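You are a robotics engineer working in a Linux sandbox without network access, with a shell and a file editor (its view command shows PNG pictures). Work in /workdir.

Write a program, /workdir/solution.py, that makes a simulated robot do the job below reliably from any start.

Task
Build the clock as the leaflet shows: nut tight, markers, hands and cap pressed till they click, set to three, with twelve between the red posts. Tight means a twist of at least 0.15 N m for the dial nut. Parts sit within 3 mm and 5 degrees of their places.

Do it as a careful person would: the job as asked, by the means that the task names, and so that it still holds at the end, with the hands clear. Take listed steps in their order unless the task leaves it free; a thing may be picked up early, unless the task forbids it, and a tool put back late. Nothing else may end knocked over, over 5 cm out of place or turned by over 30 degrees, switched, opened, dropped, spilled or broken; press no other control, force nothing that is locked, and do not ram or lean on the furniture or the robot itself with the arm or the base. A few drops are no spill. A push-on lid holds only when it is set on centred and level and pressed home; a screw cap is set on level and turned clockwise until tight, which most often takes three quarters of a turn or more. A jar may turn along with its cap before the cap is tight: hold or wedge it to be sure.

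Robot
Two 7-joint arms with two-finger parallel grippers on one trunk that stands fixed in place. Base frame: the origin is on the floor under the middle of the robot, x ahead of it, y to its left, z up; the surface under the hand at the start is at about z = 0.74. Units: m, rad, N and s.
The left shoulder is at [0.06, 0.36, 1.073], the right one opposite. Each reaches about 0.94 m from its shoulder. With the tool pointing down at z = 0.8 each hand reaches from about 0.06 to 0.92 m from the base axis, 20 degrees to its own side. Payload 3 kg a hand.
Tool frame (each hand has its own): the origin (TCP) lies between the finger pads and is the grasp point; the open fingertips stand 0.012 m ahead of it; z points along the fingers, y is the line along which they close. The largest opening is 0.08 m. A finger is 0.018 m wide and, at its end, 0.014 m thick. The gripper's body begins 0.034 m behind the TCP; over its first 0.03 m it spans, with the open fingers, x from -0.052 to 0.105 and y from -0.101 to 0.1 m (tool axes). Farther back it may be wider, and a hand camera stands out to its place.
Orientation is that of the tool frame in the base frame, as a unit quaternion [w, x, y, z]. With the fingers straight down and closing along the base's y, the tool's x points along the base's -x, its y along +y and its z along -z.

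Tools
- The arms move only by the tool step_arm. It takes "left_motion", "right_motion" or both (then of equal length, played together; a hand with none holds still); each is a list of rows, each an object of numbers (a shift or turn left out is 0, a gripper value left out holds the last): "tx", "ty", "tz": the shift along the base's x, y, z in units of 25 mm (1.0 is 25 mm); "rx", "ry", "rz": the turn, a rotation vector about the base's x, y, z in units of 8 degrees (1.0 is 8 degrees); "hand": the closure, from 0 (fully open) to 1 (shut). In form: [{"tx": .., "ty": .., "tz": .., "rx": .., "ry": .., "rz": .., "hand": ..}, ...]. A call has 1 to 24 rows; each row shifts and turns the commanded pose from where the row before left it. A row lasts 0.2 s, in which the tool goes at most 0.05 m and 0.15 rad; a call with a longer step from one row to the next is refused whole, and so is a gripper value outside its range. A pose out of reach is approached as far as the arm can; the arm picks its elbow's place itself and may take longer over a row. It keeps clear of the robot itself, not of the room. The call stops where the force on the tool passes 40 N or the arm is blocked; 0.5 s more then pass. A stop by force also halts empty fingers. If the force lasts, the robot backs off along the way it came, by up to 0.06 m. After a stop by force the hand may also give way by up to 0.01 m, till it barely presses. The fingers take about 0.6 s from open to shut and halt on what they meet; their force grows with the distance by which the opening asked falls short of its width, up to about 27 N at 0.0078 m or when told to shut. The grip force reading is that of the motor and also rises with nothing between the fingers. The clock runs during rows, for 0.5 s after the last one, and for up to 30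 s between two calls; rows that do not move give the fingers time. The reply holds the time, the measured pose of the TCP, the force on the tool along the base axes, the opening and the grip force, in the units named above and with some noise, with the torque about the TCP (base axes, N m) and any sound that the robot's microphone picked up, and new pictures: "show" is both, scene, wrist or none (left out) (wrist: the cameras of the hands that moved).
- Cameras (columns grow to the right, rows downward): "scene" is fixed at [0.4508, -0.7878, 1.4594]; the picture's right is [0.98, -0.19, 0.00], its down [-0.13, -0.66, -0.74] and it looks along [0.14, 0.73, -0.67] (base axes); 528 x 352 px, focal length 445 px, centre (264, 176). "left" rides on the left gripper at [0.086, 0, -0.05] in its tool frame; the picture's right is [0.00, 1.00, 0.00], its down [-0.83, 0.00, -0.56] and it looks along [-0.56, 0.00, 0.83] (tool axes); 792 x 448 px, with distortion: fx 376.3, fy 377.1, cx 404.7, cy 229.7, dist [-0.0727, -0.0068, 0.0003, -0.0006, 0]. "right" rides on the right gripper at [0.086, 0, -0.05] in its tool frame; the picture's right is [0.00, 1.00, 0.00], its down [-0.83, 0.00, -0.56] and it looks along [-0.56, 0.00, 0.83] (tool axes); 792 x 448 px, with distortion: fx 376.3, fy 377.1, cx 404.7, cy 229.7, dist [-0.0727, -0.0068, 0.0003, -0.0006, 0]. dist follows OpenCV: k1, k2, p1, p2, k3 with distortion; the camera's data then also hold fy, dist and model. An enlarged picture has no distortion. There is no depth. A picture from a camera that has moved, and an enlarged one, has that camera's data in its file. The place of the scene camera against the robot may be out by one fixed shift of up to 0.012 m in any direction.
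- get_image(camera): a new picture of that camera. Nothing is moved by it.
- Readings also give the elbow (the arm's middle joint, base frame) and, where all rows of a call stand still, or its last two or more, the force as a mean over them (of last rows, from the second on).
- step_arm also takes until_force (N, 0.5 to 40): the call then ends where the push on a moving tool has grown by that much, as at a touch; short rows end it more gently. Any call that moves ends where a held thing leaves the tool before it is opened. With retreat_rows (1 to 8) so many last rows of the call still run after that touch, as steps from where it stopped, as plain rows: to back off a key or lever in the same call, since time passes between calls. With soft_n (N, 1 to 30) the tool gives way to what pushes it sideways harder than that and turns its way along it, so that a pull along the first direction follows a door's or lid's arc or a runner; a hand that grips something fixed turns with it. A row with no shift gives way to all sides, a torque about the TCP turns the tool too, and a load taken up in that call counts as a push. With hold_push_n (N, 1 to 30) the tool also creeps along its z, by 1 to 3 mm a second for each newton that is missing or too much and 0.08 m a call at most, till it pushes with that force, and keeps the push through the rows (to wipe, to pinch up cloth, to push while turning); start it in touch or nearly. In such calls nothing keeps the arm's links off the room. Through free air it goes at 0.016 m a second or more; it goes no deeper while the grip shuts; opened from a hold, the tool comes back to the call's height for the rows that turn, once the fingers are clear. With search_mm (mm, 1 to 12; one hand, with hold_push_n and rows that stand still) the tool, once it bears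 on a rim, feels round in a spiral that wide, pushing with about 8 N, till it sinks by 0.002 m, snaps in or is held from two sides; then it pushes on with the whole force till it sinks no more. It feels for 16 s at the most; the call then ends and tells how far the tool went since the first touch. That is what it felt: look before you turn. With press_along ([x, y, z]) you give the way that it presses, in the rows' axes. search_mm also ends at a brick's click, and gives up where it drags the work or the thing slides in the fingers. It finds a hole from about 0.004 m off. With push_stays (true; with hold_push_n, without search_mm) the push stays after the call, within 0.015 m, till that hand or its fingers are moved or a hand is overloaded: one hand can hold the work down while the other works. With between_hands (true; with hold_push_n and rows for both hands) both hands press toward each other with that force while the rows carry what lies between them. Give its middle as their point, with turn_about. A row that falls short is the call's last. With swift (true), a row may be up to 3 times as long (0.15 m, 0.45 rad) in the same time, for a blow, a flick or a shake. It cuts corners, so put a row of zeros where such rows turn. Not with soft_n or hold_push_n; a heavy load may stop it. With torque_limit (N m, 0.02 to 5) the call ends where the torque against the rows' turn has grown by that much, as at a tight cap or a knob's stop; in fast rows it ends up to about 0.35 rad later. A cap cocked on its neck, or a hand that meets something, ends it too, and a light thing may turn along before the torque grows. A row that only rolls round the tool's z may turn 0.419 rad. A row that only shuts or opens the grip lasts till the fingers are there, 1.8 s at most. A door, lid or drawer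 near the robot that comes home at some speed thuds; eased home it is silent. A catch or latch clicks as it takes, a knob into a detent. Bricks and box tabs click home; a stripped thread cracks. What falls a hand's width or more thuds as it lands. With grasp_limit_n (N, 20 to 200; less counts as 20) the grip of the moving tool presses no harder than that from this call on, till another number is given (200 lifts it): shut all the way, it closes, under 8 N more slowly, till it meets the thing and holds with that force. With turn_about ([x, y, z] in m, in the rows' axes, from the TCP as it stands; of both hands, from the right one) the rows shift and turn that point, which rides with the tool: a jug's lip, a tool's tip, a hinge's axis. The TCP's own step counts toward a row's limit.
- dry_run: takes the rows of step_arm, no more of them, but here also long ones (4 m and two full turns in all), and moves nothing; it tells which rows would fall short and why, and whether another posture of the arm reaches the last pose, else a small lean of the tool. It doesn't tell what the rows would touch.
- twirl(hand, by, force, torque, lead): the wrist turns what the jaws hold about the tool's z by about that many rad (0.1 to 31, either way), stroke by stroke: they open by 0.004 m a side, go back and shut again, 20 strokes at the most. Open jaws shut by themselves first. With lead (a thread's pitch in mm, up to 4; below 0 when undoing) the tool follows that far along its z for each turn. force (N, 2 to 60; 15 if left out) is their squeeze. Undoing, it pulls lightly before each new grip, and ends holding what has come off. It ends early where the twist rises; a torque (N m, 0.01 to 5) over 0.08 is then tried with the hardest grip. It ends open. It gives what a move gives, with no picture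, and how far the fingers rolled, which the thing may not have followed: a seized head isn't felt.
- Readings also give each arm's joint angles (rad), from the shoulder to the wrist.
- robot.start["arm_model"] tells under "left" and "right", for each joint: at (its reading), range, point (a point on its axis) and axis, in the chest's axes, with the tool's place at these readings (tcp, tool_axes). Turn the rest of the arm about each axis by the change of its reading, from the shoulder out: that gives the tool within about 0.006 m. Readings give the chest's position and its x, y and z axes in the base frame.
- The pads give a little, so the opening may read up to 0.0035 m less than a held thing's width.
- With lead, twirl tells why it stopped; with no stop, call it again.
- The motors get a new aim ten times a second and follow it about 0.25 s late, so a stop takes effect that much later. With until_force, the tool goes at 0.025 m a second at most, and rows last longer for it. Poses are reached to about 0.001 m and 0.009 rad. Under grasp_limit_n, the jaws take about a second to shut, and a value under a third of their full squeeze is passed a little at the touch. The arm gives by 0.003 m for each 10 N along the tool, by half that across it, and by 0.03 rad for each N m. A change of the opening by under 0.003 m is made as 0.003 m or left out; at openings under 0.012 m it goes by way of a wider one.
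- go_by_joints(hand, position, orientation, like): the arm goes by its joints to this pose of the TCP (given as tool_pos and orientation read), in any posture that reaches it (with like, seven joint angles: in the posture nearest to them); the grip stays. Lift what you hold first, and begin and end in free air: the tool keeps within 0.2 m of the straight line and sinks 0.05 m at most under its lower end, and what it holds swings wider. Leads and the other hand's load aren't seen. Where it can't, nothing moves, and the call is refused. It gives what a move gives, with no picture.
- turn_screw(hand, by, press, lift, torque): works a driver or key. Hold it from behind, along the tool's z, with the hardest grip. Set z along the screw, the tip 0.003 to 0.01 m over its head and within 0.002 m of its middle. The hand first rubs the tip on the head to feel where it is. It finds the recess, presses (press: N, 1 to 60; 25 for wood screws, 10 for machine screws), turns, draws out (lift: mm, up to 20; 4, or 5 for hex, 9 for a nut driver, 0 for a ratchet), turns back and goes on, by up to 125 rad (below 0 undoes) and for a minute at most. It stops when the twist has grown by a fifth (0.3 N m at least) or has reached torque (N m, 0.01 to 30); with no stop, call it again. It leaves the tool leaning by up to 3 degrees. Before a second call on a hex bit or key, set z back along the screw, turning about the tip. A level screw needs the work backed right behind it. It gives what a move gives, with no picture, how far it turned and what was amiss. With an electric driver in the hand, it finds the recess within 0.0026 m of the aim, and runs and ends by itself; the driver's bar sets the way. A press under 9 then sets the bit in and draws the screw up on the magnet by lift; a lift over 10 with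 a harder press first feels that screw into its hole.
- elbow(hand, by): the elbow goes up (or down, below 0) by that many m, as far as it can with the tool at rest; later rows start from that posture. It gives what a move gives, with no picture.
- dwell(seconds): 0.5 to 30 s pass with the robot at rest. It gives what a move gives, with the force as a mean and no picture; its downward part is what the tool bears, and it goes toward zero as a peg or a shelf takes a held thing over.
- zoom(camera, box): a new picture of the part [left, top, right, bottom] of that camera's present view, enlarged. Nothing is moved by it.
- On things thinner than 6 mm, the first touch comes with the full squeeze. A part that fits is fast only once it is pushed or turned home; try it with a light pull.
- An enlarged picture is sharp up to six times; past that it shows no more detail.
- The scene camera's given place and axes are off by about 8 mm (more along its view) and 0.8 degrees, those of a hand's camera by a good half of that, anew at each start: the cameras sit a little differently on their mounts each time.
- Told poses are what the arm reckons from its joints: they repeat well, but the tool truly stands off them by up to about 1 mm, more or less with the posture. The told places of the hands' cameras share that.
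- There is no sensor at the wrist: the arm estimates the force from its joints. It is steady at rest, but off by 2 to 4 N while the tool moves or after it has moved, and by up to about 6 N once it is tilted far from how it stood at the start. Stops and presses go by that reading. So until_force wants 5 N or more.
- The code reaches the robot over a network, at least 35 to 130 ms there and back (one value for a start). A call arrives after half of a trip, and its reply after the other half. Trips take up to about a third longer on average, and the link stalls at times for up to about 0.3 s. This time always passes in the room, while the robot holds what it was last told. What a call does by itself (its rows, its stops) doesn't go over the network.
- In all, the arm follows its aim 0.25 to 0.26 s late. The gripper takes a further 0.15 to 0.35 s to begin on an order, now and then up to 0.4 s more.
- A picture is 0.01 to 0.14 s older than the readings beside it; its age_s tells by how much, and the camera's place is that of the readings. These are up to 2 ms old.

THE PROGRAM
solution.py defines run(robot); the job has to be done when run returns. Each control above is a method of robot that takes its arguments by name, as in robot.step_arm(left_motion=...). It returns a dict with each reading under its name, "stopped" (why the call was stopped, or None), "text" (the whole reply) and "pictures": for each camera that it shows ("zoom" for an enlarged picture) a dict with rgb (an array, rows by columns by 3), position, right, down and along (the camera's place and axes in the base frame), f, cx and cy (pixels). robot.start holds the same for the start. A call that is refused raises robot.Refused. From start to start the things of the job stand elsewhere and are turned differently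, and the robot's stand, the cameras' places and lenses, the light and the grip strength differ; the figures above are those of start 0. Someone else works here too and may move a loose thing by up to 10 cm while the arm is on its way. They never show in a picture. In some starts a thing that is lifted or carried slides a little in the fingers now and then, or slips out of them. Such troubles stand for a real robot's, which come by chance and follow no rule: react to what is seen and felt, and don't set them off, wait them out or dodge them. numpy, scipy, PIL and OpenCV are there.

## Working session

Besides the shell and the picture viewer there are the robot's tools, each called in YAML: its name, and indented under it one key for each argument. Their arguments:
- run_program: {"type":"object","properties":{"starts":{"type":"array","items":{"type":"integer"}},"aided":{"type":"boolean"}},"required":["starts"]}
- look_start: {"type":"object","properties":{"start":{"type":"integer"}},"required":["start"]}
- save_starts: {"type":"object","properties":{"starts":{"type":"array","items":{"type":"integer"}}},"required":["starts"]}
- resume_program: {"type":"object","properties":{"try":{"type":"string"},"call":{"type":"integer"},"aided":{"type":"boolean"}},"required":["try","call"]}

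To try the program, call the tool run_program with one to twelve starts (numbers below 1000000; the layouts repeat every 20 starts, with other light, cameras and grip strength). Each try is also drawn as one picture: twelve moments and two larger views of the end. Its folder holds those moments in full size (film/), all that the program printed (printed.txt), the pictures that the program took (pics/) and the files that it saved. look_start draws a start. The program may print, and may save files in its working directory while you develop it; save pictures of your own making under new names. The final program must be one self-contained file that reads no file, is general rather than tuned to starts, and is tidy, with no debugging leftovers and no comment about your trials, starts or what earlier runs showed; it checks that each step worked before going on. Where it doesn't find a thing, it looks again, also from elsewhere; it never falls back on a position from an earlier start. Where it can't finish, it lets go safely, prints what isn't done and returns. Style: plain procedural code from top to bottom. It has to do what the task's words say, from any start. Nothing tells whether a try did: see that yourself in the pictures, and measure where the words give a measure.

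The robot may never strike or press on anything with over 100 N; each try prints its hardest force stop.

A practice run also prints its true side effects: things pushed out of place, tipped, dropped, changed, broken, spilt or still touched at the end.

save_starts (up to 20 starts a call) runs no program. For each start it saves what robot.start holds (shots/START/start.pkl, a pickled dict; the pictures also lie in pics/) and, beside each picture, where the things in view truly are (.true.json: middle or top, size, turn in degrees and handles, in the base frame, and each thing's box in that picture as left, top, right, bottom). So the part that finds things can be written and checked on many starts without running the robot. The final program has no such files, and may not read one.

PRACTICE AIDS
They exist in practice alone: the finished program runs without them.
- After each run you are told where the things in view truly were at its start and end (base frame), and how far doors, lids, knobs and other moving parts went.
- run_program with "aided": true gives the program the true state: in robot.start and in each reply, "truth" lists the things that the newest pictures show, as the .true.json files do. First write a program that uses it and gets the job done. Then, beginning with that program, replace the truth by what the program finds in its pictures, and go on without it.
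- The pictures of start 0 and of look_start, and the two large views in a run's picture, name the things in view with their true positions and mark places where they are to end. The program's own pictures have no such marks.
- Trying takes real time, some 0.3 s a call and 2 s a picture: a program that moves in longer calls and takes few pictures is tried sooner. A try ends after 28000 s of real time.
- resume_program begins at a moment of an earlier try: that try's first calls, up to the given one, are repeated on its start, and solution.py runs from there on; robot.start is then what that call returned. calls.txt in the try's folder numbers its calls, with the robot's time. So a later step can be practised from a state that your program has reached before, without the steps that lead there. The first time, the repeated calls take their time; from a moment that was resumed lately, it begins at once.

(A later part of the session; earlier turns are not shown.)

View /workdir/tmp/a.png

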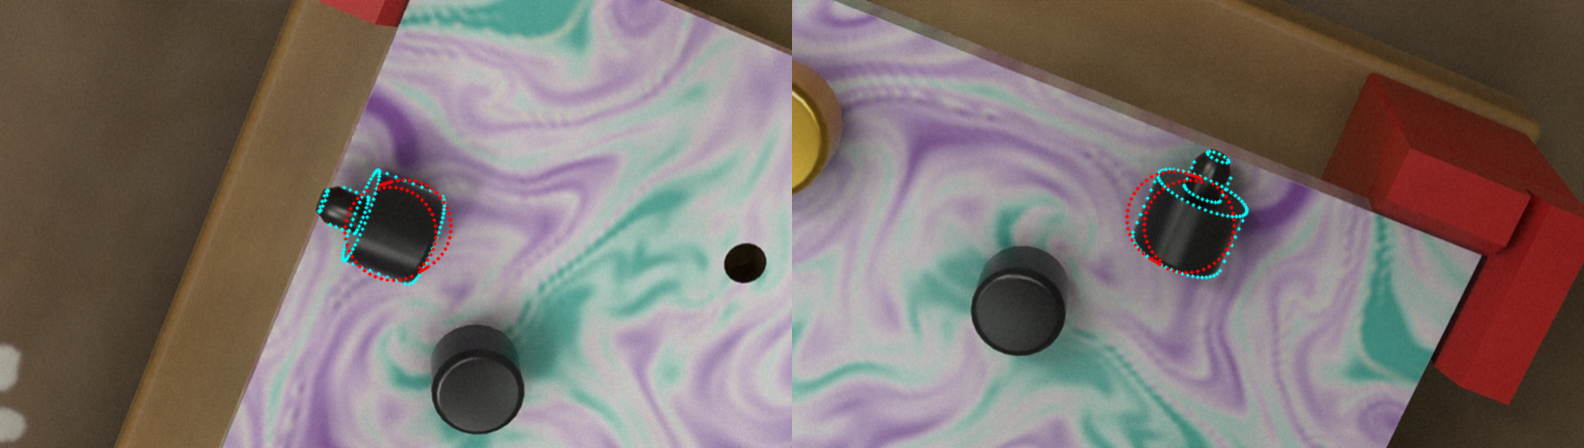

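```bash
cd /workdir && cp -r dev dev_ctx10 && wc -l dev/p*.py && cat dev/p1_base.py dev/p2_vision.py
```

```text
   417 dev/p1_base.py
   346 dev/p2_vision.py
   270 dev/p3_find.py
   195 dev/p4_handle.py
   155 dev/p5_movement.py
   372 dev/p6_parts.py
   318 dev/p6b_mount.py
   213 dev/p7_panel.py
    96 dev/p9_run.py
  2382 total
"""Builds the clock in the leaflet's order: movement, rubber washer, panel, brass washer, nut, markers, hands, cap."""
from functools import partial
from itertools import dropwhile, permutations
from types import SimpleNamespace

import cv2
import numpy as np
from scipy.ndimage import gaussian_filter1d, maximum_filter
from scipy.optimize import least_squares
from scipy.spatial.transform import Rotation

MM = 0.001
DEG = np.pi / 180
UP = np.array([0.0, 0.0, 1.0])
HANDS = ("left", "right")

# The robot. A tool pose is (x, y, z, yaw, lean about x, lean about y); yaw 0 has the camera toward the robot.
SIDE = {"left": 1, "right": -1}
TOOL_DOWN = np.diag([-1.0, 1.0, -1.0])
FULL_OPENING, LEAST_OPENING = 80 * MM, 0.6 * MM  # under the least, nothing is between the jaws
FINGERTIP = 12 * MM
HAND_POINTS = MM * np.array(  # in the tool's frame: its body, the box on its back, the camera and the wrist
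    [(x, y, -34) for x in (-20, 0, 20) for y in np.linspace(-101, 101, 15)]
    + [(x, y, z) for x in (-52, -36) for y in (-30, 0, 30) for z in (-45, -65, -85)]
    + [(x, y, -46) for x in (72, 88, 105) for y in (-14, 14)]
    + [(x, y, z) for x in (-50, 50) for y in (-40, 0, 40) for z in (-105, -135, -165)])
TABLE_Z = 0.74
WORK_AREA = ((0.2, -0.75), (0.95, 0.6))  # the corners of the area in which things are looked for

# The kit. Heights are above the table unless a name says otherwise.
BOARD = 9 * MM
CASE_HALF, CASE_HEIGHT = 27.5 * MM, 16.5 * MM
SHAFT = ((4 * MM, 36.8 * MM), (2.35 * MM, 46 * MM), (1.35 * MM, 60 * MM))  # radius, top above the case's foot
HANGER = (46.5 * MM, 8.5 * MM, 2 * MM)  # reach from the shaft, half width, height above the case's foot
POCKET_FLOOR, POCKET_TOP, SEAT, GUIDE_TOP = 34.5 * MM, 39.6 * MM, 54 * MM, 63.5 * MM
POST, BASE_HALF, BASE_TOP = (74.2 * MM, 101 * MM), 102.5 * MM, 20 * MM
PANEL_HALF, PANEL_THICKNESS, PANEL_ON_BLOCK = 90 * MM, 6 * MM, 55 * MM
HOLE_CIRCLE = 73 * MM
CLOCK_STEPS = MM * np.array([(103, 64), (82, 70), (67, 86), (14, 100)])  # half widths and heights that enclose the clock
NUT_PITCH, NUT_TWIST = 1 * MM, 0.24  # the twist in N m, with a margin over the 0.15 asked for
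HOLE_RADIUS = {"large marker": 3.85 * MM, "small marker": 2.62 * MM, "shaft": 4.5 * MM}
SEATS = {"rubber washer": CASE_HEIGHT, "brass washer": 26.3 * MM, "dial nut": 28.3 * MM,  # above the case's foot
         "hour hand": 39.6 * MM, "minute hand": 48.2 * MM, "cap": 56.2 * MM}
HOURS = {"hour hand": 3, "minute hand": 12}
UNDER = {"hour hand": "dial nut", "minute hand": "hour hand", "cap": "minute hand"}


def round_part(radius, height, top, grip, tint, bore=0.0, bevel=0.0, dome=0.0, pin=(0, 0), blade=()):
    """Sizes in millimetres. top is the height of its top where it is laid out, grip how far the fingertips reach below that."""
    return SimpleNamespace(radius=radius * MM, height=height * MM, top=top * MM, grip=grip * MM, tint=tint,
                           bore=bore * MM, bevel=bevel * MM, dome=dome * MM, pin_radius=pin[0] * MM,
                           pin=pin[1] * MM, blade=np.array(blade) * MM)


PARTS = {
    "rubber washer": round_part(13, 4, 20, 4.5, "dark", bore=4.4),
    "brass washer": round_part(11, 2, 18, 3.2, "gold", bore=4.4),
    "dial nut": round_part(11.4, 9, 18, 7.8, "grey", bore=4.3, bevel=0.75),
    "large marker": round_part(8, 9, 28, 7.8, "gold", bevel=0.8, pin=(3.7, 5)),
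    "small marker": round_part(6, 9, 28, 7.8, "dark", bevel=0.8, pin=(2.45, 5)),
    "hour hand": round_part(7, 8, 17, 6.8, "gold", bore=2.6, blade=((12, 3.8), (32.2, 6.5), (45.3, 0.3))),
    "minute hand": round_part(7, 8, 17, 6.8, "gold", bore=1.6, blade=((12, 3), (46, 4.5), (64.8, 0.3))),
    "cap": round_part(6, 9, 18, 7.5, "red", dome=3),
}

W = SimpleNamespace()  # the robot and what is known so far


class Trouble(Exception):
    """A step did not go as planned."""


# ---------------------------------------------------------------- frames

def frame(position=(0, 0, 0), rotation=np.eye(3)):
    result = np.eye(4)
    result[:3, :3], result[:3, 3] = rotation, position
    return result


def turn(vector):
    return Rotation.from_rotvec(vector).as_matrix()


def turn_vector(rotation):
    return Rotation.from_matrix(rotation).as_rotvec()


def upright(position, yaw=0.0):
    return frame(position, turn(yaw * UP))


def nudge(x):
    """The frame for three shifts and a rotation vector."""
    return frame(x[:3], turn(x[3:6]))


def place(pose, points):
    return np.asarray(points, float) @ pose[:3, :3].T + pose[:3, 3]


def inverse(pose):
    return np.linalg.inv(pose)


def heading(angle):
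    return np.stack([np.cos(angle), np.sin(angle), np.zeros_like(angle)], -1)


def bearing(vector):
    return np.arctan2(vector[1], vector[0])


def lean_of(pose):
    return np.arccos(np.clip(pose[2, 2], -1, 1))


def tipped(pose, vector, pivot):
    """A pose turned by a rotation vector about one of its own points."""
    point = place(pose, pivot)
    return frame(point, turn(vector)) @ frame(-point) @ pose


def wrap(angle, period=2 * np.pi):
    return (angle + period / 2) % period - period / 2


def unit(vectors):
    return vectors / np.linalg.norm(vectors, axis=-1, keepdims=True)


def apart(a, b):
    """Level distance between two points."""
    return float(np.hypot(a[0] - b[0], a[1] - b[1]))


def tool_frame(pose):
    return frame(pose[:3], turn([pose[4], pose[5], 0]) @ turn(pose[3] * UP) @ TOOL_DOWN)


def tool_pose(tool, near_yaw):
    """The inverse of tool_frame, with the yaw that lies nearest to near_yaw."""
    axis = np.cross(UP, -tool[:3, 2])
    lean = axis / np.sinc(np.arccos(np.clip(-tool[2, 2], -1, 1)) / np.pi)
    yaw = bearing((turn(-lean) @ tool[:3, :3] @ TOOL_DOWN)[:, 0])
    return np.r_[tool[:3, 3], near_yaw + wrap(yaw - near_yaw), lean[:2]]


def pose_at(position, yaw=0.0, pitch=0.0):
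    """A tool pose; a pitch above zero makes the camera look more steeply down."""
    return np.r_[position, yaw, pitch * heading(yaw + np.pi / 2)[:2]]


def shifted(pose, shift):
    return pose + np.r_[shift, 0, 0, 0]


def raised(pose, by):
    return shifted(pose, by * UP)


# ---------------------------------------------------------------- moving

def listen(reply):
    """Follows by ear whether the part in work has clicked home or popped out again, and passes on any touch of the arm."""
    for line in reply["text"].splitlines():
        if "leant on" in line:
            print(f"Warning: {line}")
        for word in line.replace(",", " ").split() if line.startswith("heard") else ():
            W.clicked = {"snap": True, "click": True, "pop": False}.get(word, W.clicked)
    return reply


def note(reply):
    """Keeps a reply, and notices in it when a held thing has slipped. Low down, jaws that stay apart may be on the shaft."""
    before, held, W.reply, W.settled = W.reply, W.held, listen(reply), False
    if held is None or opening(held.hand) > held.least:
        return reply
    W.reply = listen(W.robot.dwell(seconds=1))
    position = reading(held.hand, "tool_pos")
    if opening(held.hand) > LEAST_OPENING and position[2] > W.table + CLOCK_STEPS[-1][1] + FINGERTIP:
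        held.least, held.spoiled = LEAST_OPENING, True
        raise Trouble(f"the {held.name} has shifted in the fingers")
    W.held, W.lost = None, (position + before[held.hand + "_tool_pos"]) / 2
    raise Trouble(f"the {held.name} slipped out of the fingers")


def reading(hand, name):
    return np.array(W.reply[f"{hand}_{name}"])


def tool_now(hand):
    w, x, y, z = reading(hand, "orientation")
    return frame(reading(hand, "tool_pos"), Rotation.from_quat([x, y, z, w]).as_matrix())


def pose_now(hand):
    return tool_pose(tool_now(hand), W.aim[hand][3])


def opening(hand):
    return float(reading(hand, "grip_width"))


def row(shift=np.zeros(3), spin=np.zeros(3)):
    values = np.r_[np.asarray(shift) / (25 * MM), np.asarray(spin) / (8 * DEG)]
    return dict(zip(("tx", "ty", "tz", "rx", "ry", "rz"), map(float, values)))


def play(paths, **options):
    """Runs the hands through lists of tool poses, one row each. Returns why it was stopped, or None."""
    count = len(next(iter(paths.values())))
    for first in range(0, count, 24):
        motions = {}
        for hand, path in paths.items():
            tools = [tool_frame(pose) for pose in [W.aim[hand], *path[first:first + 24]]]
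            motions[hand + "_motion"] = [row(b[:3, 3] - a[:3, 3], turn_vector(b[:3, :3] @ a[:3, :3].T))
                                         for a, b in zip(tools, tools[1:])]
        stopped = note(W.robot.step_arm(**motions, **options))["stopped"]
        for hand, path in paths.items():
            done = path[first:first + 24]
            W.aim[hand] = np.array(done[len(done) // 2 if stopped else -1])
            if stopped:
                W.aim[hand] = pose_now(hand)
        if stopped:
            return stopped
    return None


def lines(goals, speed):
    """Straight paths from the present aims to the goals, all with the same number of rows."""
    steps = 1
    for hand, goal in goals.items():
        change = goal - W.aim[hand]
        steps = max(steps, np.linalg.norm(change[:3]) / (0.2 * speed),
                    (abs(change[3]) + np.linalg.norm(change[4:])) / 0.14)
    return {hand: list(np.linspace(W.aim[hand], goal, int(np.ceil(steps)) + 1)[1:]) for hand, goal in goals.items()}


def move_hands(goals, speed=0.2):
    """A move through free air. The arm lands up to half a millimetre off its aim, so the aim is averaged."""
    stopped = play(lines(goals, speed))
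    if stopped:
        raise Trouble(f"a move was stopped: {stopped}")
    for hand, goal in goals.items():
        error = pose_now(hand) - goal
        if np.linalg.norm(error[:3]) > 6 * MM:
            W.aim[hand] = goal + error
            raise Trouble(f"the {hand} hand fell short of its goal")
        W.aim[hand] = goal + 0.3 * error


def move(hand, goal, speed=0.2):
    move_hands({hand: goal}, speed)


def lift(hand, by, speed=0.1):
    """Straight up from a touch or a press, after which the aim is no longer known."""
    play(lines({hand: raised(W.aim[hand], by)}, speed))
    W.aim[hand] = pose_now(hand)


def set_jaws(hand, width, force=200):
    """A stop by force halts the fingers, so the order is then given again."""
    closure = float(np.clip(1 - width / FULL_OPENING, 0, 1))
    for _ in range(3):
        if not note(W.robot.step_arm(**{hand + "_motion": [{"hand": closure}]}, grasp_limit_n=force))["stopped"]:
            return
        W.aim[hand] = pose_now(hand)


def rest(seconds=0.5):
    note(W.robot.dwell(seconds=seconds))
    W.settled = True


def shoulder(hand):
    return np.array([0.06, 0.36 * SIDE[hand], 1.073])


def azimuth(hand, pose):
    return bearing(pose[:3] - shoulder(hand))


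def follow_wrist(hand):
    """Takes up the tool's pose after the arm has gone its own way."""
    W.aim[hand][3] = SIDE[hand] * reading(hand, "joint angles")[6] + azimuth(hand, W.aim[hand])
    W.aim[hand] = pose_now(hand)


def spare_reach(hand, pose):
    """How much farther the arm could stretch at this tool pose."""
    axis = tool_frame(pose)[:3, 2]
    offset = pose[:3] - 0.207 * axis - shoulder(hand)
    along = offset @ axis
    return 0.719 - np.hypot(along, np.linalg.norm(offset - along * axis) - 0.088)


def cramped(hand, pose, margin=0.0):
    """By how much the wrist is too near the shoulder at this tool pose. The elbow then cannot fold and swings outward."""
    return max(0.0, 0.31 + margin - apart(pose[:3] - 0.207 * tool_frame(pose)[:3, 2], shoulder(hand)))


def roomy(hand, pose):
    """The tool pose shifted away from the shoulder as far as the elbow needs."""
    return shifted(pose, cramped(hand, pose) * heading(azimuth(hand, pose)))


def spare_roll(hand, pose):
    """How far the last wrist joint stays from its stops at this tool pose."""
    roll = SIDE[hand] * (pose[3] - azimuth(hand, pose))
    return min(119 * DEG - roll, roll + 209 * DEG)


# ---------------------------------------------------------------- cameras

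def told_camera(picture):
    axes = np.array([picture["right"], picture["down"], picture["along"]]).T
    return frame(picture["position"], Rotation.from_matrix(axes).as_matrix())


def project(view, points):
    seen = (np.asarray(points) - view.camera[:3, 3]) @ view.camera[:3, :3]
    return seen[..., :2] / np.maximum(seen[..., 2:], 1e-3) * view.f + view.centre


def on_level(view, pixels, z):
    """Where the rays through these pixels meet the height z."""
    slopes = (np.asarray(pixels) - view.centre) / view.f
    rays = np.concatenate([slopes, np.ones_like(slopes[..., :1])], -1) @ view.camera[:3, :3].T
    return view.camera[:3, 3] + rays * (z - view.camera[2, 3]) / rays[..., 2:]


def hide(view, corners):
    """Marks the part of a view that a convex body with these corners covers."""
    hull = cv2.convexHull(np.clip(project(view, corners), -2e4, 2e4).astype(np.int32))
    cv2.fillConvexPoly(view.clear, hull, 0)


def make_view(hand, picture, rgb, f, centre, clear):
    """A picture with its calibrated camera, the tool's frame at that moment and the fingers masked."""
    tool = frame(reading(hand, "tool_pos"), (told_camera(picture) @ inverse(W.told_mount[hand]))[:3, :3])
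    view = SimpleNamespace(hand=hand, shade=np.log(rgb.astype(np.float32) + 16), clear=clear, fields={},
                           f=f, centre=np.array(centre), tool=tool, camera=tool @ W.mount[hand])
    half, margin = opening(hand) / 2, W.mount_doubt[hand]
    for side in (-1, 1):
        for sections in (((0.012, 0, 0.014), (-0.006, 0, 0.014)), ((-0.006, 0.005, 0.014), (-0.03, 0.013, 0.03))):
            hide(view, place(tool, [(x * (0.0095 + margin), side * (half + y), z + margin) for x in (-1, 1)
                                    for z, inner, outer in sections for y in (inner - margin / 4, outer + margin)]))
    return view


def enlarge(hand, box):
    if not W.settled:
        rest()
    return listen(W.robot.zoom(camera=hand, box=[float(edge) for edge in box]))["pictures"]["zoom"]


def close_view(hand, points, margin):
    """An enlarged picture that holds these points with a margin around them."""
    lens = W.lens[hand]
    seen = place(inverse(tool_now(hand) @ W.mount[hand]), np.atleast_2d(points))
    slopes = seen[:, :2] / seen[:, 2:]
    square = (slopes ** 2).sum(1, keepdims=True).clip(0, 2)
    pixels = slopes * (1 + lens.k1 * square + lens.k2 * square ** 2) * lens.f + lens.centre
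    spread = margin * lens.f / seen[:, 2:] * np.sqrt(1 + square)
    low, high = (pixels - spread).min(0), (pixels + spread).max(0)
    size = lens.size * np.clip(((high - low) / lens.size).max(), 1 / 6, 1)
    corner = np.clip((low + high - size) / 2, 0, lens.size - size)
    picture = enlarge(hand, np.r_[corner, corner + size])
< truncated lines 382-469 >
...]
    edges[:, :3] *= part.radius + curve * (np.cos(normals) - np.cos(least))
    edges[:, 2:3] = part.dome + curve * (np.sin(normals) - 1)
    return edges[slopes > 0]


def round_outline(part, eye):
    """A disc, ring, marker, cap or hub with the middle of its top at the origin, seen from any side."""
    above, below = eye[2] > 0, eye[2] < -part.height
    foot = ring(part.radius, -part.height)
    edges = [foot[facing(foot, eye) != below]]
    if part.bore and above:
        edges += [ring(part.bore, 0, 32), ring(part.radius - part.bevel, 0)]
    else:
        edges += [flanks(part.radius, -part.height, -part.bevel, eye), rounded_rim(part, eye)]
    if part.bore and below:
        edges += [ring(part.bore, -part.height, 32)]
    if part.pin:
        end = -part.height - part.pin
        tip = ring(part.pin_radius - MM, end, 12)
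        pin = np.vstack([flanks(part.pin_radius, end + MM, -part.height, eye, 4), tip[facing(tip, eye) != (eye[2] < end)]])
        crossings = pin[:, :3] + (eye - pin[:, :3]) * ((part.height + pin[:, 2]) / (pin[:, 2] - eye[2]))[:, None]
        edges.append(pin[below | (np.hypot(*crossings[:, :2].T) > part.radius + 0.5 * MM)])
    if len(part.blade):
        edges.append(blade_outline(part, eye))
    return np.vstack(edges)


def fallen_outline(part, eye):
    """A part without its blade, with the inner edges that tell its top from its foot."""
    edges = [round_outline(without_blade(part), eye)]
    if part.bore:
        return edges[0]
    if eye[2] < -part.height:
        foot = ring(part.radius, -part.height)
        edges += [foot[facing(foot, eye)]] + [ring(SHAFT[-1][0], -part.height, 16)] * bool(part.dome)
    elif eye[2] > 0:
        top = ring(part.radius - part.bevel / 2, -part.bevel / 2)
        edges.append(top[facing(top, eye)])
    if part.pin and eye[2] < -part.height - part.pin:
        base, tip = ring(part.pin_radius, -part.height, 24), ring(part.pin_radius - MM, -part.height - part.pin, 12)
        edges += [base[facing(base, eye)], tip[facing(tip, eye)]]
    return np.vstack(edges)


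def blade_outline(part, eye):
    z = 0.8 * MM - part.height
    return np.vstack([segment((a[0], side * a[1], z), (b[0], side * b[1], z), 12)
                      for a, b in zip(part.blade, part.blade[1:]) for side in (-1, 1)])


def without_blade(part):
    return SimpleNamespace(**{**vars(part), "blade": ()})


def box_silhouette(half, low, high, eye, count, rounding=0.0):
    """The level edges of a square box that stand against the background."""
    edges = []
    for angle in np.arange(4) * np.pi / 2:
        slant = np.arctan2(eye @ heading(angle) - half, eye[2] - high)
        x = half - rounding * (1 - np.cos(slant))
        z = (low + rounding if slant > 0 else high - rounding) - rounding * np.sin(slant)
        edges.append(carried(upright((0, 0, 0), angle), segment((x, -0.9 * half, z), (x, 0.9 * half, z), count)))
    return np.vstack(edges)


def shaft_outline(eye, above=0.0):
    """The movement's bush, tube and spindle above a height, with the origin in the middle of the case's foot."""
    edges, low = [], max(above, CASE_HEIGHT)
    for radius, high in SHAFT:
        if high > low + 2 * MM:
            rim = ring(radius, high, 16)
            edges += [flanks(radius, low + 0.5 * MM, high - MM, eye, 10)]
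            edges += [rim[facing(rim, eye) != (high == SHAFT[-1][1])]]
            low = high
    return np.vstack(edges)


def stack_outline(name, eye):
    """The shaft above a part's seat, and the nut or hub just under that seat."""
    edges = [shaft_outline(eye, SEATS[name])]
    if name in UNDER:
        part = PARTS[UNDER[name]]
        top = (SEATS[UNDER[name]] + part.height) * UP
        edges.append(carried(frame(top), np.vstack([ring(part.radius - part.bevel, 0, 32),
                                                    flanks(part.radius, -part.height, 0, eye - top, 10)])))
    return np.vstack(edges)


def case_outline(eye):
    return np.vstack([box_silhouette(CASE_HALF, 0, CASE_HEIGHT, eye, 14, 3.2 * MM), shaft_outline(eye)])


def movement_outline(eye):
    edges = [case_outline(eye)]
    reach, half, z = HANGER
    if eye[0] > -0.6 * eye[2]:
        edges += [segment((reach, -half, z), (reach, half, z))]
        edges += [segment((reach - 10 * MM, y, z), (reach, y, z), 5) for y in (-half, half)]
    return np.vstack(edges)


def hole_places():
    """The twelve marker holes in the panel's frame."""
    return HOLE_CIRCLE * heading(np.arange(12) * np.pi / 6)


def hole_kind(hour):
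    return "small marker" if hour % 3 else "large marker"


def hole_outline(kind, eye):
    return ring(HOLE_RADIUS[kind], 0, 24)


def panel_outline(eye):
    edges = [ring(HOLE_RADIUS[hole_kind(hour)], 0, 12, centre) for hour, centre in enumerate(hole_places())]
    edges.append(ring(HOLE_RADIUS["shaft"], 0, 12))
    edges.append(box_silhouette(PANEL_HALF, -PANEL_THICKNESS, 0, eye, 20))
    return np.vstack(edges)


def dial_outline(eye):
    """The panel's edges, its empty holes and the markers in the others."""
    edges = [box_silhouette(PANEL_HALF, -PANEL_THICKNESS, 0, eye, 20)]
    for hour, centre in enumerate(hole_places()):
        part = PARTS[hole_kind(hour)]
        top = centre + part.height * UP
        edges.append(carried(frame(top), round_outline(part, eye - top))[::3] if hour in W.filled
                     else ring(HOLE_RADIUS[hole_kind(hour)], 0, 20, centre))
    return np.vstack(edges)


def fourfold(edges):
    return np.vstack([carried(upright((0, 0, 0), angle), np.vstack(edges)) for angle in np.arange(4) * np.pi / 2])


def guides_outline(eye):
    """The tops of the guides on the cradle's posts, which stay in view whatever it bears."""
    return fourfold([segment((x, y * POST[0], GUIDE_TOP), (x, y * 91 * MM, GUIDE_TOP), 6)
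                     for x in (93.8 * MM, POST[1]) for y in (-1, 1)])


def cradle_outline(eye):
    """The bare cradle: its base, the pocket's walls and the posts."""
    edges = [segment((BASE_HALF, -60 * MM, BASE_TOP), (BASE_HALF, 60 * MM, BASE_TOP), 14)]
    for y in (-1, 1):
        edges += [segment((x, y * 12 * MM, POCKET_TOP), (x, y * 28 * MM, POCKET_TOP), 5) for x in (30.4 * MM, 36 * MM)]
        edges += [segment((POST[0], y * POST[0], SEAT), (POST[0], y * 88 * MM, SEAT), 4)]
    return np.vstack([guides_outline(eye), fourfold(edges)])


def clock_outline(eye):
    """The cradle with the panel in it."""
    top = (SEAT + PANEL_THICKNESS) * UP
    return np.vstack([guides_outline(eye), carried(frame(top), dial_outline(eye - top))])


# ---------------------------------------------------------------- matching outlines to pictures

def lookup(image, pixels, outside=0):
    """An image's values at these pixels, without interpolation."""
    x, y = np.rint(pixels[..., 0]).astype(int), np.rint(pixels[..., 1]).astype(int)
    inside = (x >= 0) & (y >= 0) & (x < image.shape[1]) & (y < image.shape[0])
    values = image[y.clip(0, image.shape[0] - 1), x.clip(0, image.shape[1] - 1)]
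    return np.where(inside.reshape(inside.shape + (1,) * (image.ndim - 2)), values, outside)


def edge_field(shade, clear):
    """At each pixel a complex number: its size tells how surely there is an edge, its angle twice the normal's."""
    smooth = cv2.GaussianBlur(shade, (0, 0), 0.8)
    gx, gy = (cv2.Sobel(smooth, -1, *order) / 8 for order in ((1, 0), (0, 1)))
    field = ((gx * gx - gy * gy).sum(2) + 2j * (gx * gy).sum(2)) / ((gx * gx + gy * gy).sum(2) + 0.004)
    return field * cv2.erode(clear, np.ones((5, 5), np.uint8))


def pixels_per_metre(view, point):
    return view.f / max((point - view.camera[:3, 3]) @ view.camera[:3, 2], 0.02)


def traced(view, outline, pose):
    """An outline's points in the room, their pixels and the edge's normals in the picture."""
    edges = carried(pose, outline(place(inverse(pose), view.camera[:3, 3])))
    pixels = project(view, edges[:, :3])
    along = project(view, edges[:, :3] + 0.1 * MM * edges[:, 3:]) - pixels
    return edges[:, :3], pixels, unit(along[:, ::-1] * [1, -1] + 1e-12)


def search(views, outline, poses, span, step, axes=np.eye(3)[:2]):
    """Tries each pose on a grid of shifts along two axes. Returns the best pose and its score, at most 1."""
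    ticks = np.arange(-span, span + step / 2, step)
    grid = np.stack(np.meshgrid(ticks, ticks), -1).reshape(-1, 2)
    best, best_score = poses[0], -1.0
    for pose in poses:
        scores, seen, count = np.zeros(len(grid)), np.zeros(len(grid)), 0
        for view in views:
            shrink = max(1, int(0.8 * step * pixels_per_metre(view, pose[:3, 3]) + 0.5))
            if shrink not in view.fields:
                height, width = np.array(view.clear.shape) // shrink
                shade = view.shade[:height * shrink, :width * shrink].reshape(height, shrink, width, shrink, 3)
                clear = view.clear[shrink // 2::shrink, shrink // 2::shrink][:height, :width]
                view.fields[shrink] = edge_field(shade.mean((1, 3)), np.ascontiguousarray(clear))
            points, pixels, normals = traced(view, outline, pose)
            rates = np.stack([(project(view, points + MM * axis) - pixels) / MM for axis in axes])
            moved = (pixels + np.tensordot(grid, rates, 1) + 0.5) / shrink - 0.5
            field = lookup(view.fields[shrink], moved)
            scores += (field * (normals[:, 0] - 1j * normals[:, 1]) ** 2).real.sum(1)
            seen += (field != 0).sum(1)
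            count += len(points)
        scores /= np.maximum(seen, 0.5 * count)
        if scores.max() > best_score:
            best, best_score = frame(grid[scores.argmax()] @ axes) @ pose, scores.max()
    return best, best_score


def likeness(views, outline, pose):
    """How well the pictures show an outline at this pose, from 0 to 1."""
    return np.mean([search([view], outline, [pose], 0.5 * MM, 0.5 * MM)[1] for view in views])


def nearby_edges(view, pixels, normals, reach):
    """For each pixel: how far along its normal the best edge lies, how sure it is, and whether it is in view."""
    blur = max(0.7, reach / 6)
    step = blur / 2
    offsets = np.arange(-np.ceil(reach / step) - 6, np.ceil(reach / step) + 7) * step
    across = pixels[:, None] + offsets[:, None] * normals[:, None]
    profile = 0
    for sideways in np.array([-2, -1, 0, 1, 2]) * max(1, blur / 2):
        spots = (across + sideways * normals[:, None, ::-1] * [1, -1]).astype(np.float32)
        profile += np.exp(cv2.remap(view.shade, spots[..., 0], spots[..., 1], cv2.INTER_LINEAR, None, cv2.BORDER_REPLICATE))
    profile /= profile.mean(1, keepdims=True)
    slope = np.linalg.norm(gaussian_filter1d(profile, 2, axis=1, order=1, mode="nearest"), axis=2) * 6
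    before, at, after = slope[:, 4:-6], slope[:, 5:-5], slope[:, 6:-4]
    sure = at ** 2 / (at ** 2 + 0.15 ** 2) * ((at >= before) & (at > after))
    rows, best = np.arange(len(pixels)), (sure * np.sqrt(at) * np.exp(-(offsets[5:-5] / reach) ** 2)).argmax(1)
    before, at, after = before[rows, best], at[rows, best], after[rows, best]
    found = offsets[5:-5][best] + step * np.clip(0.5 * (after - before) / (2 * at - before - after + 1e-9), -1, 1)
    return found, sure[rows, best], lookup(view.clear, across[:, 4:-4]).all(1)


def doubts(level=0.0, height=0.0, yaw=0.0, lean=0.0, ray=np.zeros(3), axes=np.eye(3)):
    """Rows of a shift and a turn by which a pose may well be off; ray is one more shift."""
    rows = np.diag([level, level, height, lean, lean, yaw]) @ np.kron(np.eye(2), axes.T)
    return np.vstack([rows, np.r_[ray, 0, 0, 0]])


def along_ray(view, point, length):
    return length * unit(point - view.camera[:3, 3])


def fit(views, outline, pose, doubt, reach=MM, in_view=0.5):
    """Fits an outline to the pictures' edges. Returns the pose and the share of the outline that was seen."""
    fitted, x = pose, np.zeros(len(doubt))
    for narrowing in (1, 1, 0.5, 0.5, 0.3, 0.3):
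        rows, misses, sures, count = [], [], [], 0
        for view in views:
            window = max(2.0, narrowing * reach * pixels_per_metre(view, fitted[:3, 3]))
            points, pixels, normals = traced(view, outline, fitted)
            found, sure, seen = nearby_edges(view, pixels, normals, window)
            shifts = doubt[:, None, :3] + np.cross(doubt[:, None, 3:], points - fitted[:3, 3])
            rates = ((project(view, points + 0.01 * shifts) - pixels) * normals).sum(2).T / 0.01
            tolerance = max(0.7, window / 4)
            rows.append(rates[seen] / tolerance)
            misses.append(found[seen] / tolerance)
            sures.append(sure[seen])
            count += len(points)
        rows, misses, sures = np.vstack(rows), np.concatenate(misses), np.concatenate(sures)
        change = np.zeros(len(doubt))
        for _ in range(6):
            weights = 0.3 * sures / (1 + (misses - rows @ change) ** 2) ** 2
            change = np.linalg.solve(rows.T * weights @ rows + np.eye(len(doubt)), rows.T * weights @ misses - x)
        x += change
        shift, spin = (x @ doubt).reshape(2, 3)
        fitted = frame(pose[:3, 3] + shift, turn(spin) @ pose[:3, :3])
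    matched = (sures > 0.3) & (np.abs(misses - rows @ change) < 1.8)
    return fitted, matched.sum() / max(len(matched), in_view * count)


def plan_view(view, z, step):
    """The picture as seen from above if all lay at the height z, with rows along x and columns along y."""
    height, width = view.clear.shape
    pixels = np.float32([(0, 0), (width, 0), (width, height), (0, height)])
    corners = on_level(view, pixels, z)[:, :2]
    low, high = np.maximum(corners.min(0), WORK_AREA[0]), np.minimum(corners.max(0), WORK_AREA[1])
    warp = cv2.getPerspectiveTransform(pixels, np.float32((corners - low)[:, ::-1] / step))
    size = np.maximum((high - low) / step, 1).astype(int)[::-1].tolist()
    return SimpleNamespace(origin=np.r_[low, z], step=step, shade=cv2.warpPerspective(view.shade, warp, size),
                           clear=cv2.warpPerspective(view.clear, warp, size, flags=cv2.INTER_NEAREST))


def peaks(plan, scores, least, spacing):
    """The points at the local maxima of scores over a plan view that exceed a least score, best first."""
    found = (scores == maximum_filter(scores, spacing)) & (scores > least)
    return plan.origin + plan.step * np.argwhere(found[..., None])[np.argsort(-scores[found])]


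def circles(view, z, radius, least=0.3):
    """The middles of level circles of this radius at the height z."""
    plan = plan_view(view, z, 0.7 * MM)
    field, size = edge_field(plan.shade, plan.clear), radius / plan.step
    ticks = np.arange(-int(size) - 3, int(size) + 4)
    spots = ticks[None] + 1j * ticks[:, None]
    weights = np.exp(-0.5 * (np.abs(spots) - size) ** 2 / 0.6)
    kernel = weights * np.exp(2j * np.angle(spots)) / weights.sum()
    scores = sum(cv2.filter2D(np.float32(part(field)), -1, np.float32(part(kernel))) for part in (np.real, np.imag))
    return peaks(plan, scores, least, 11)
```

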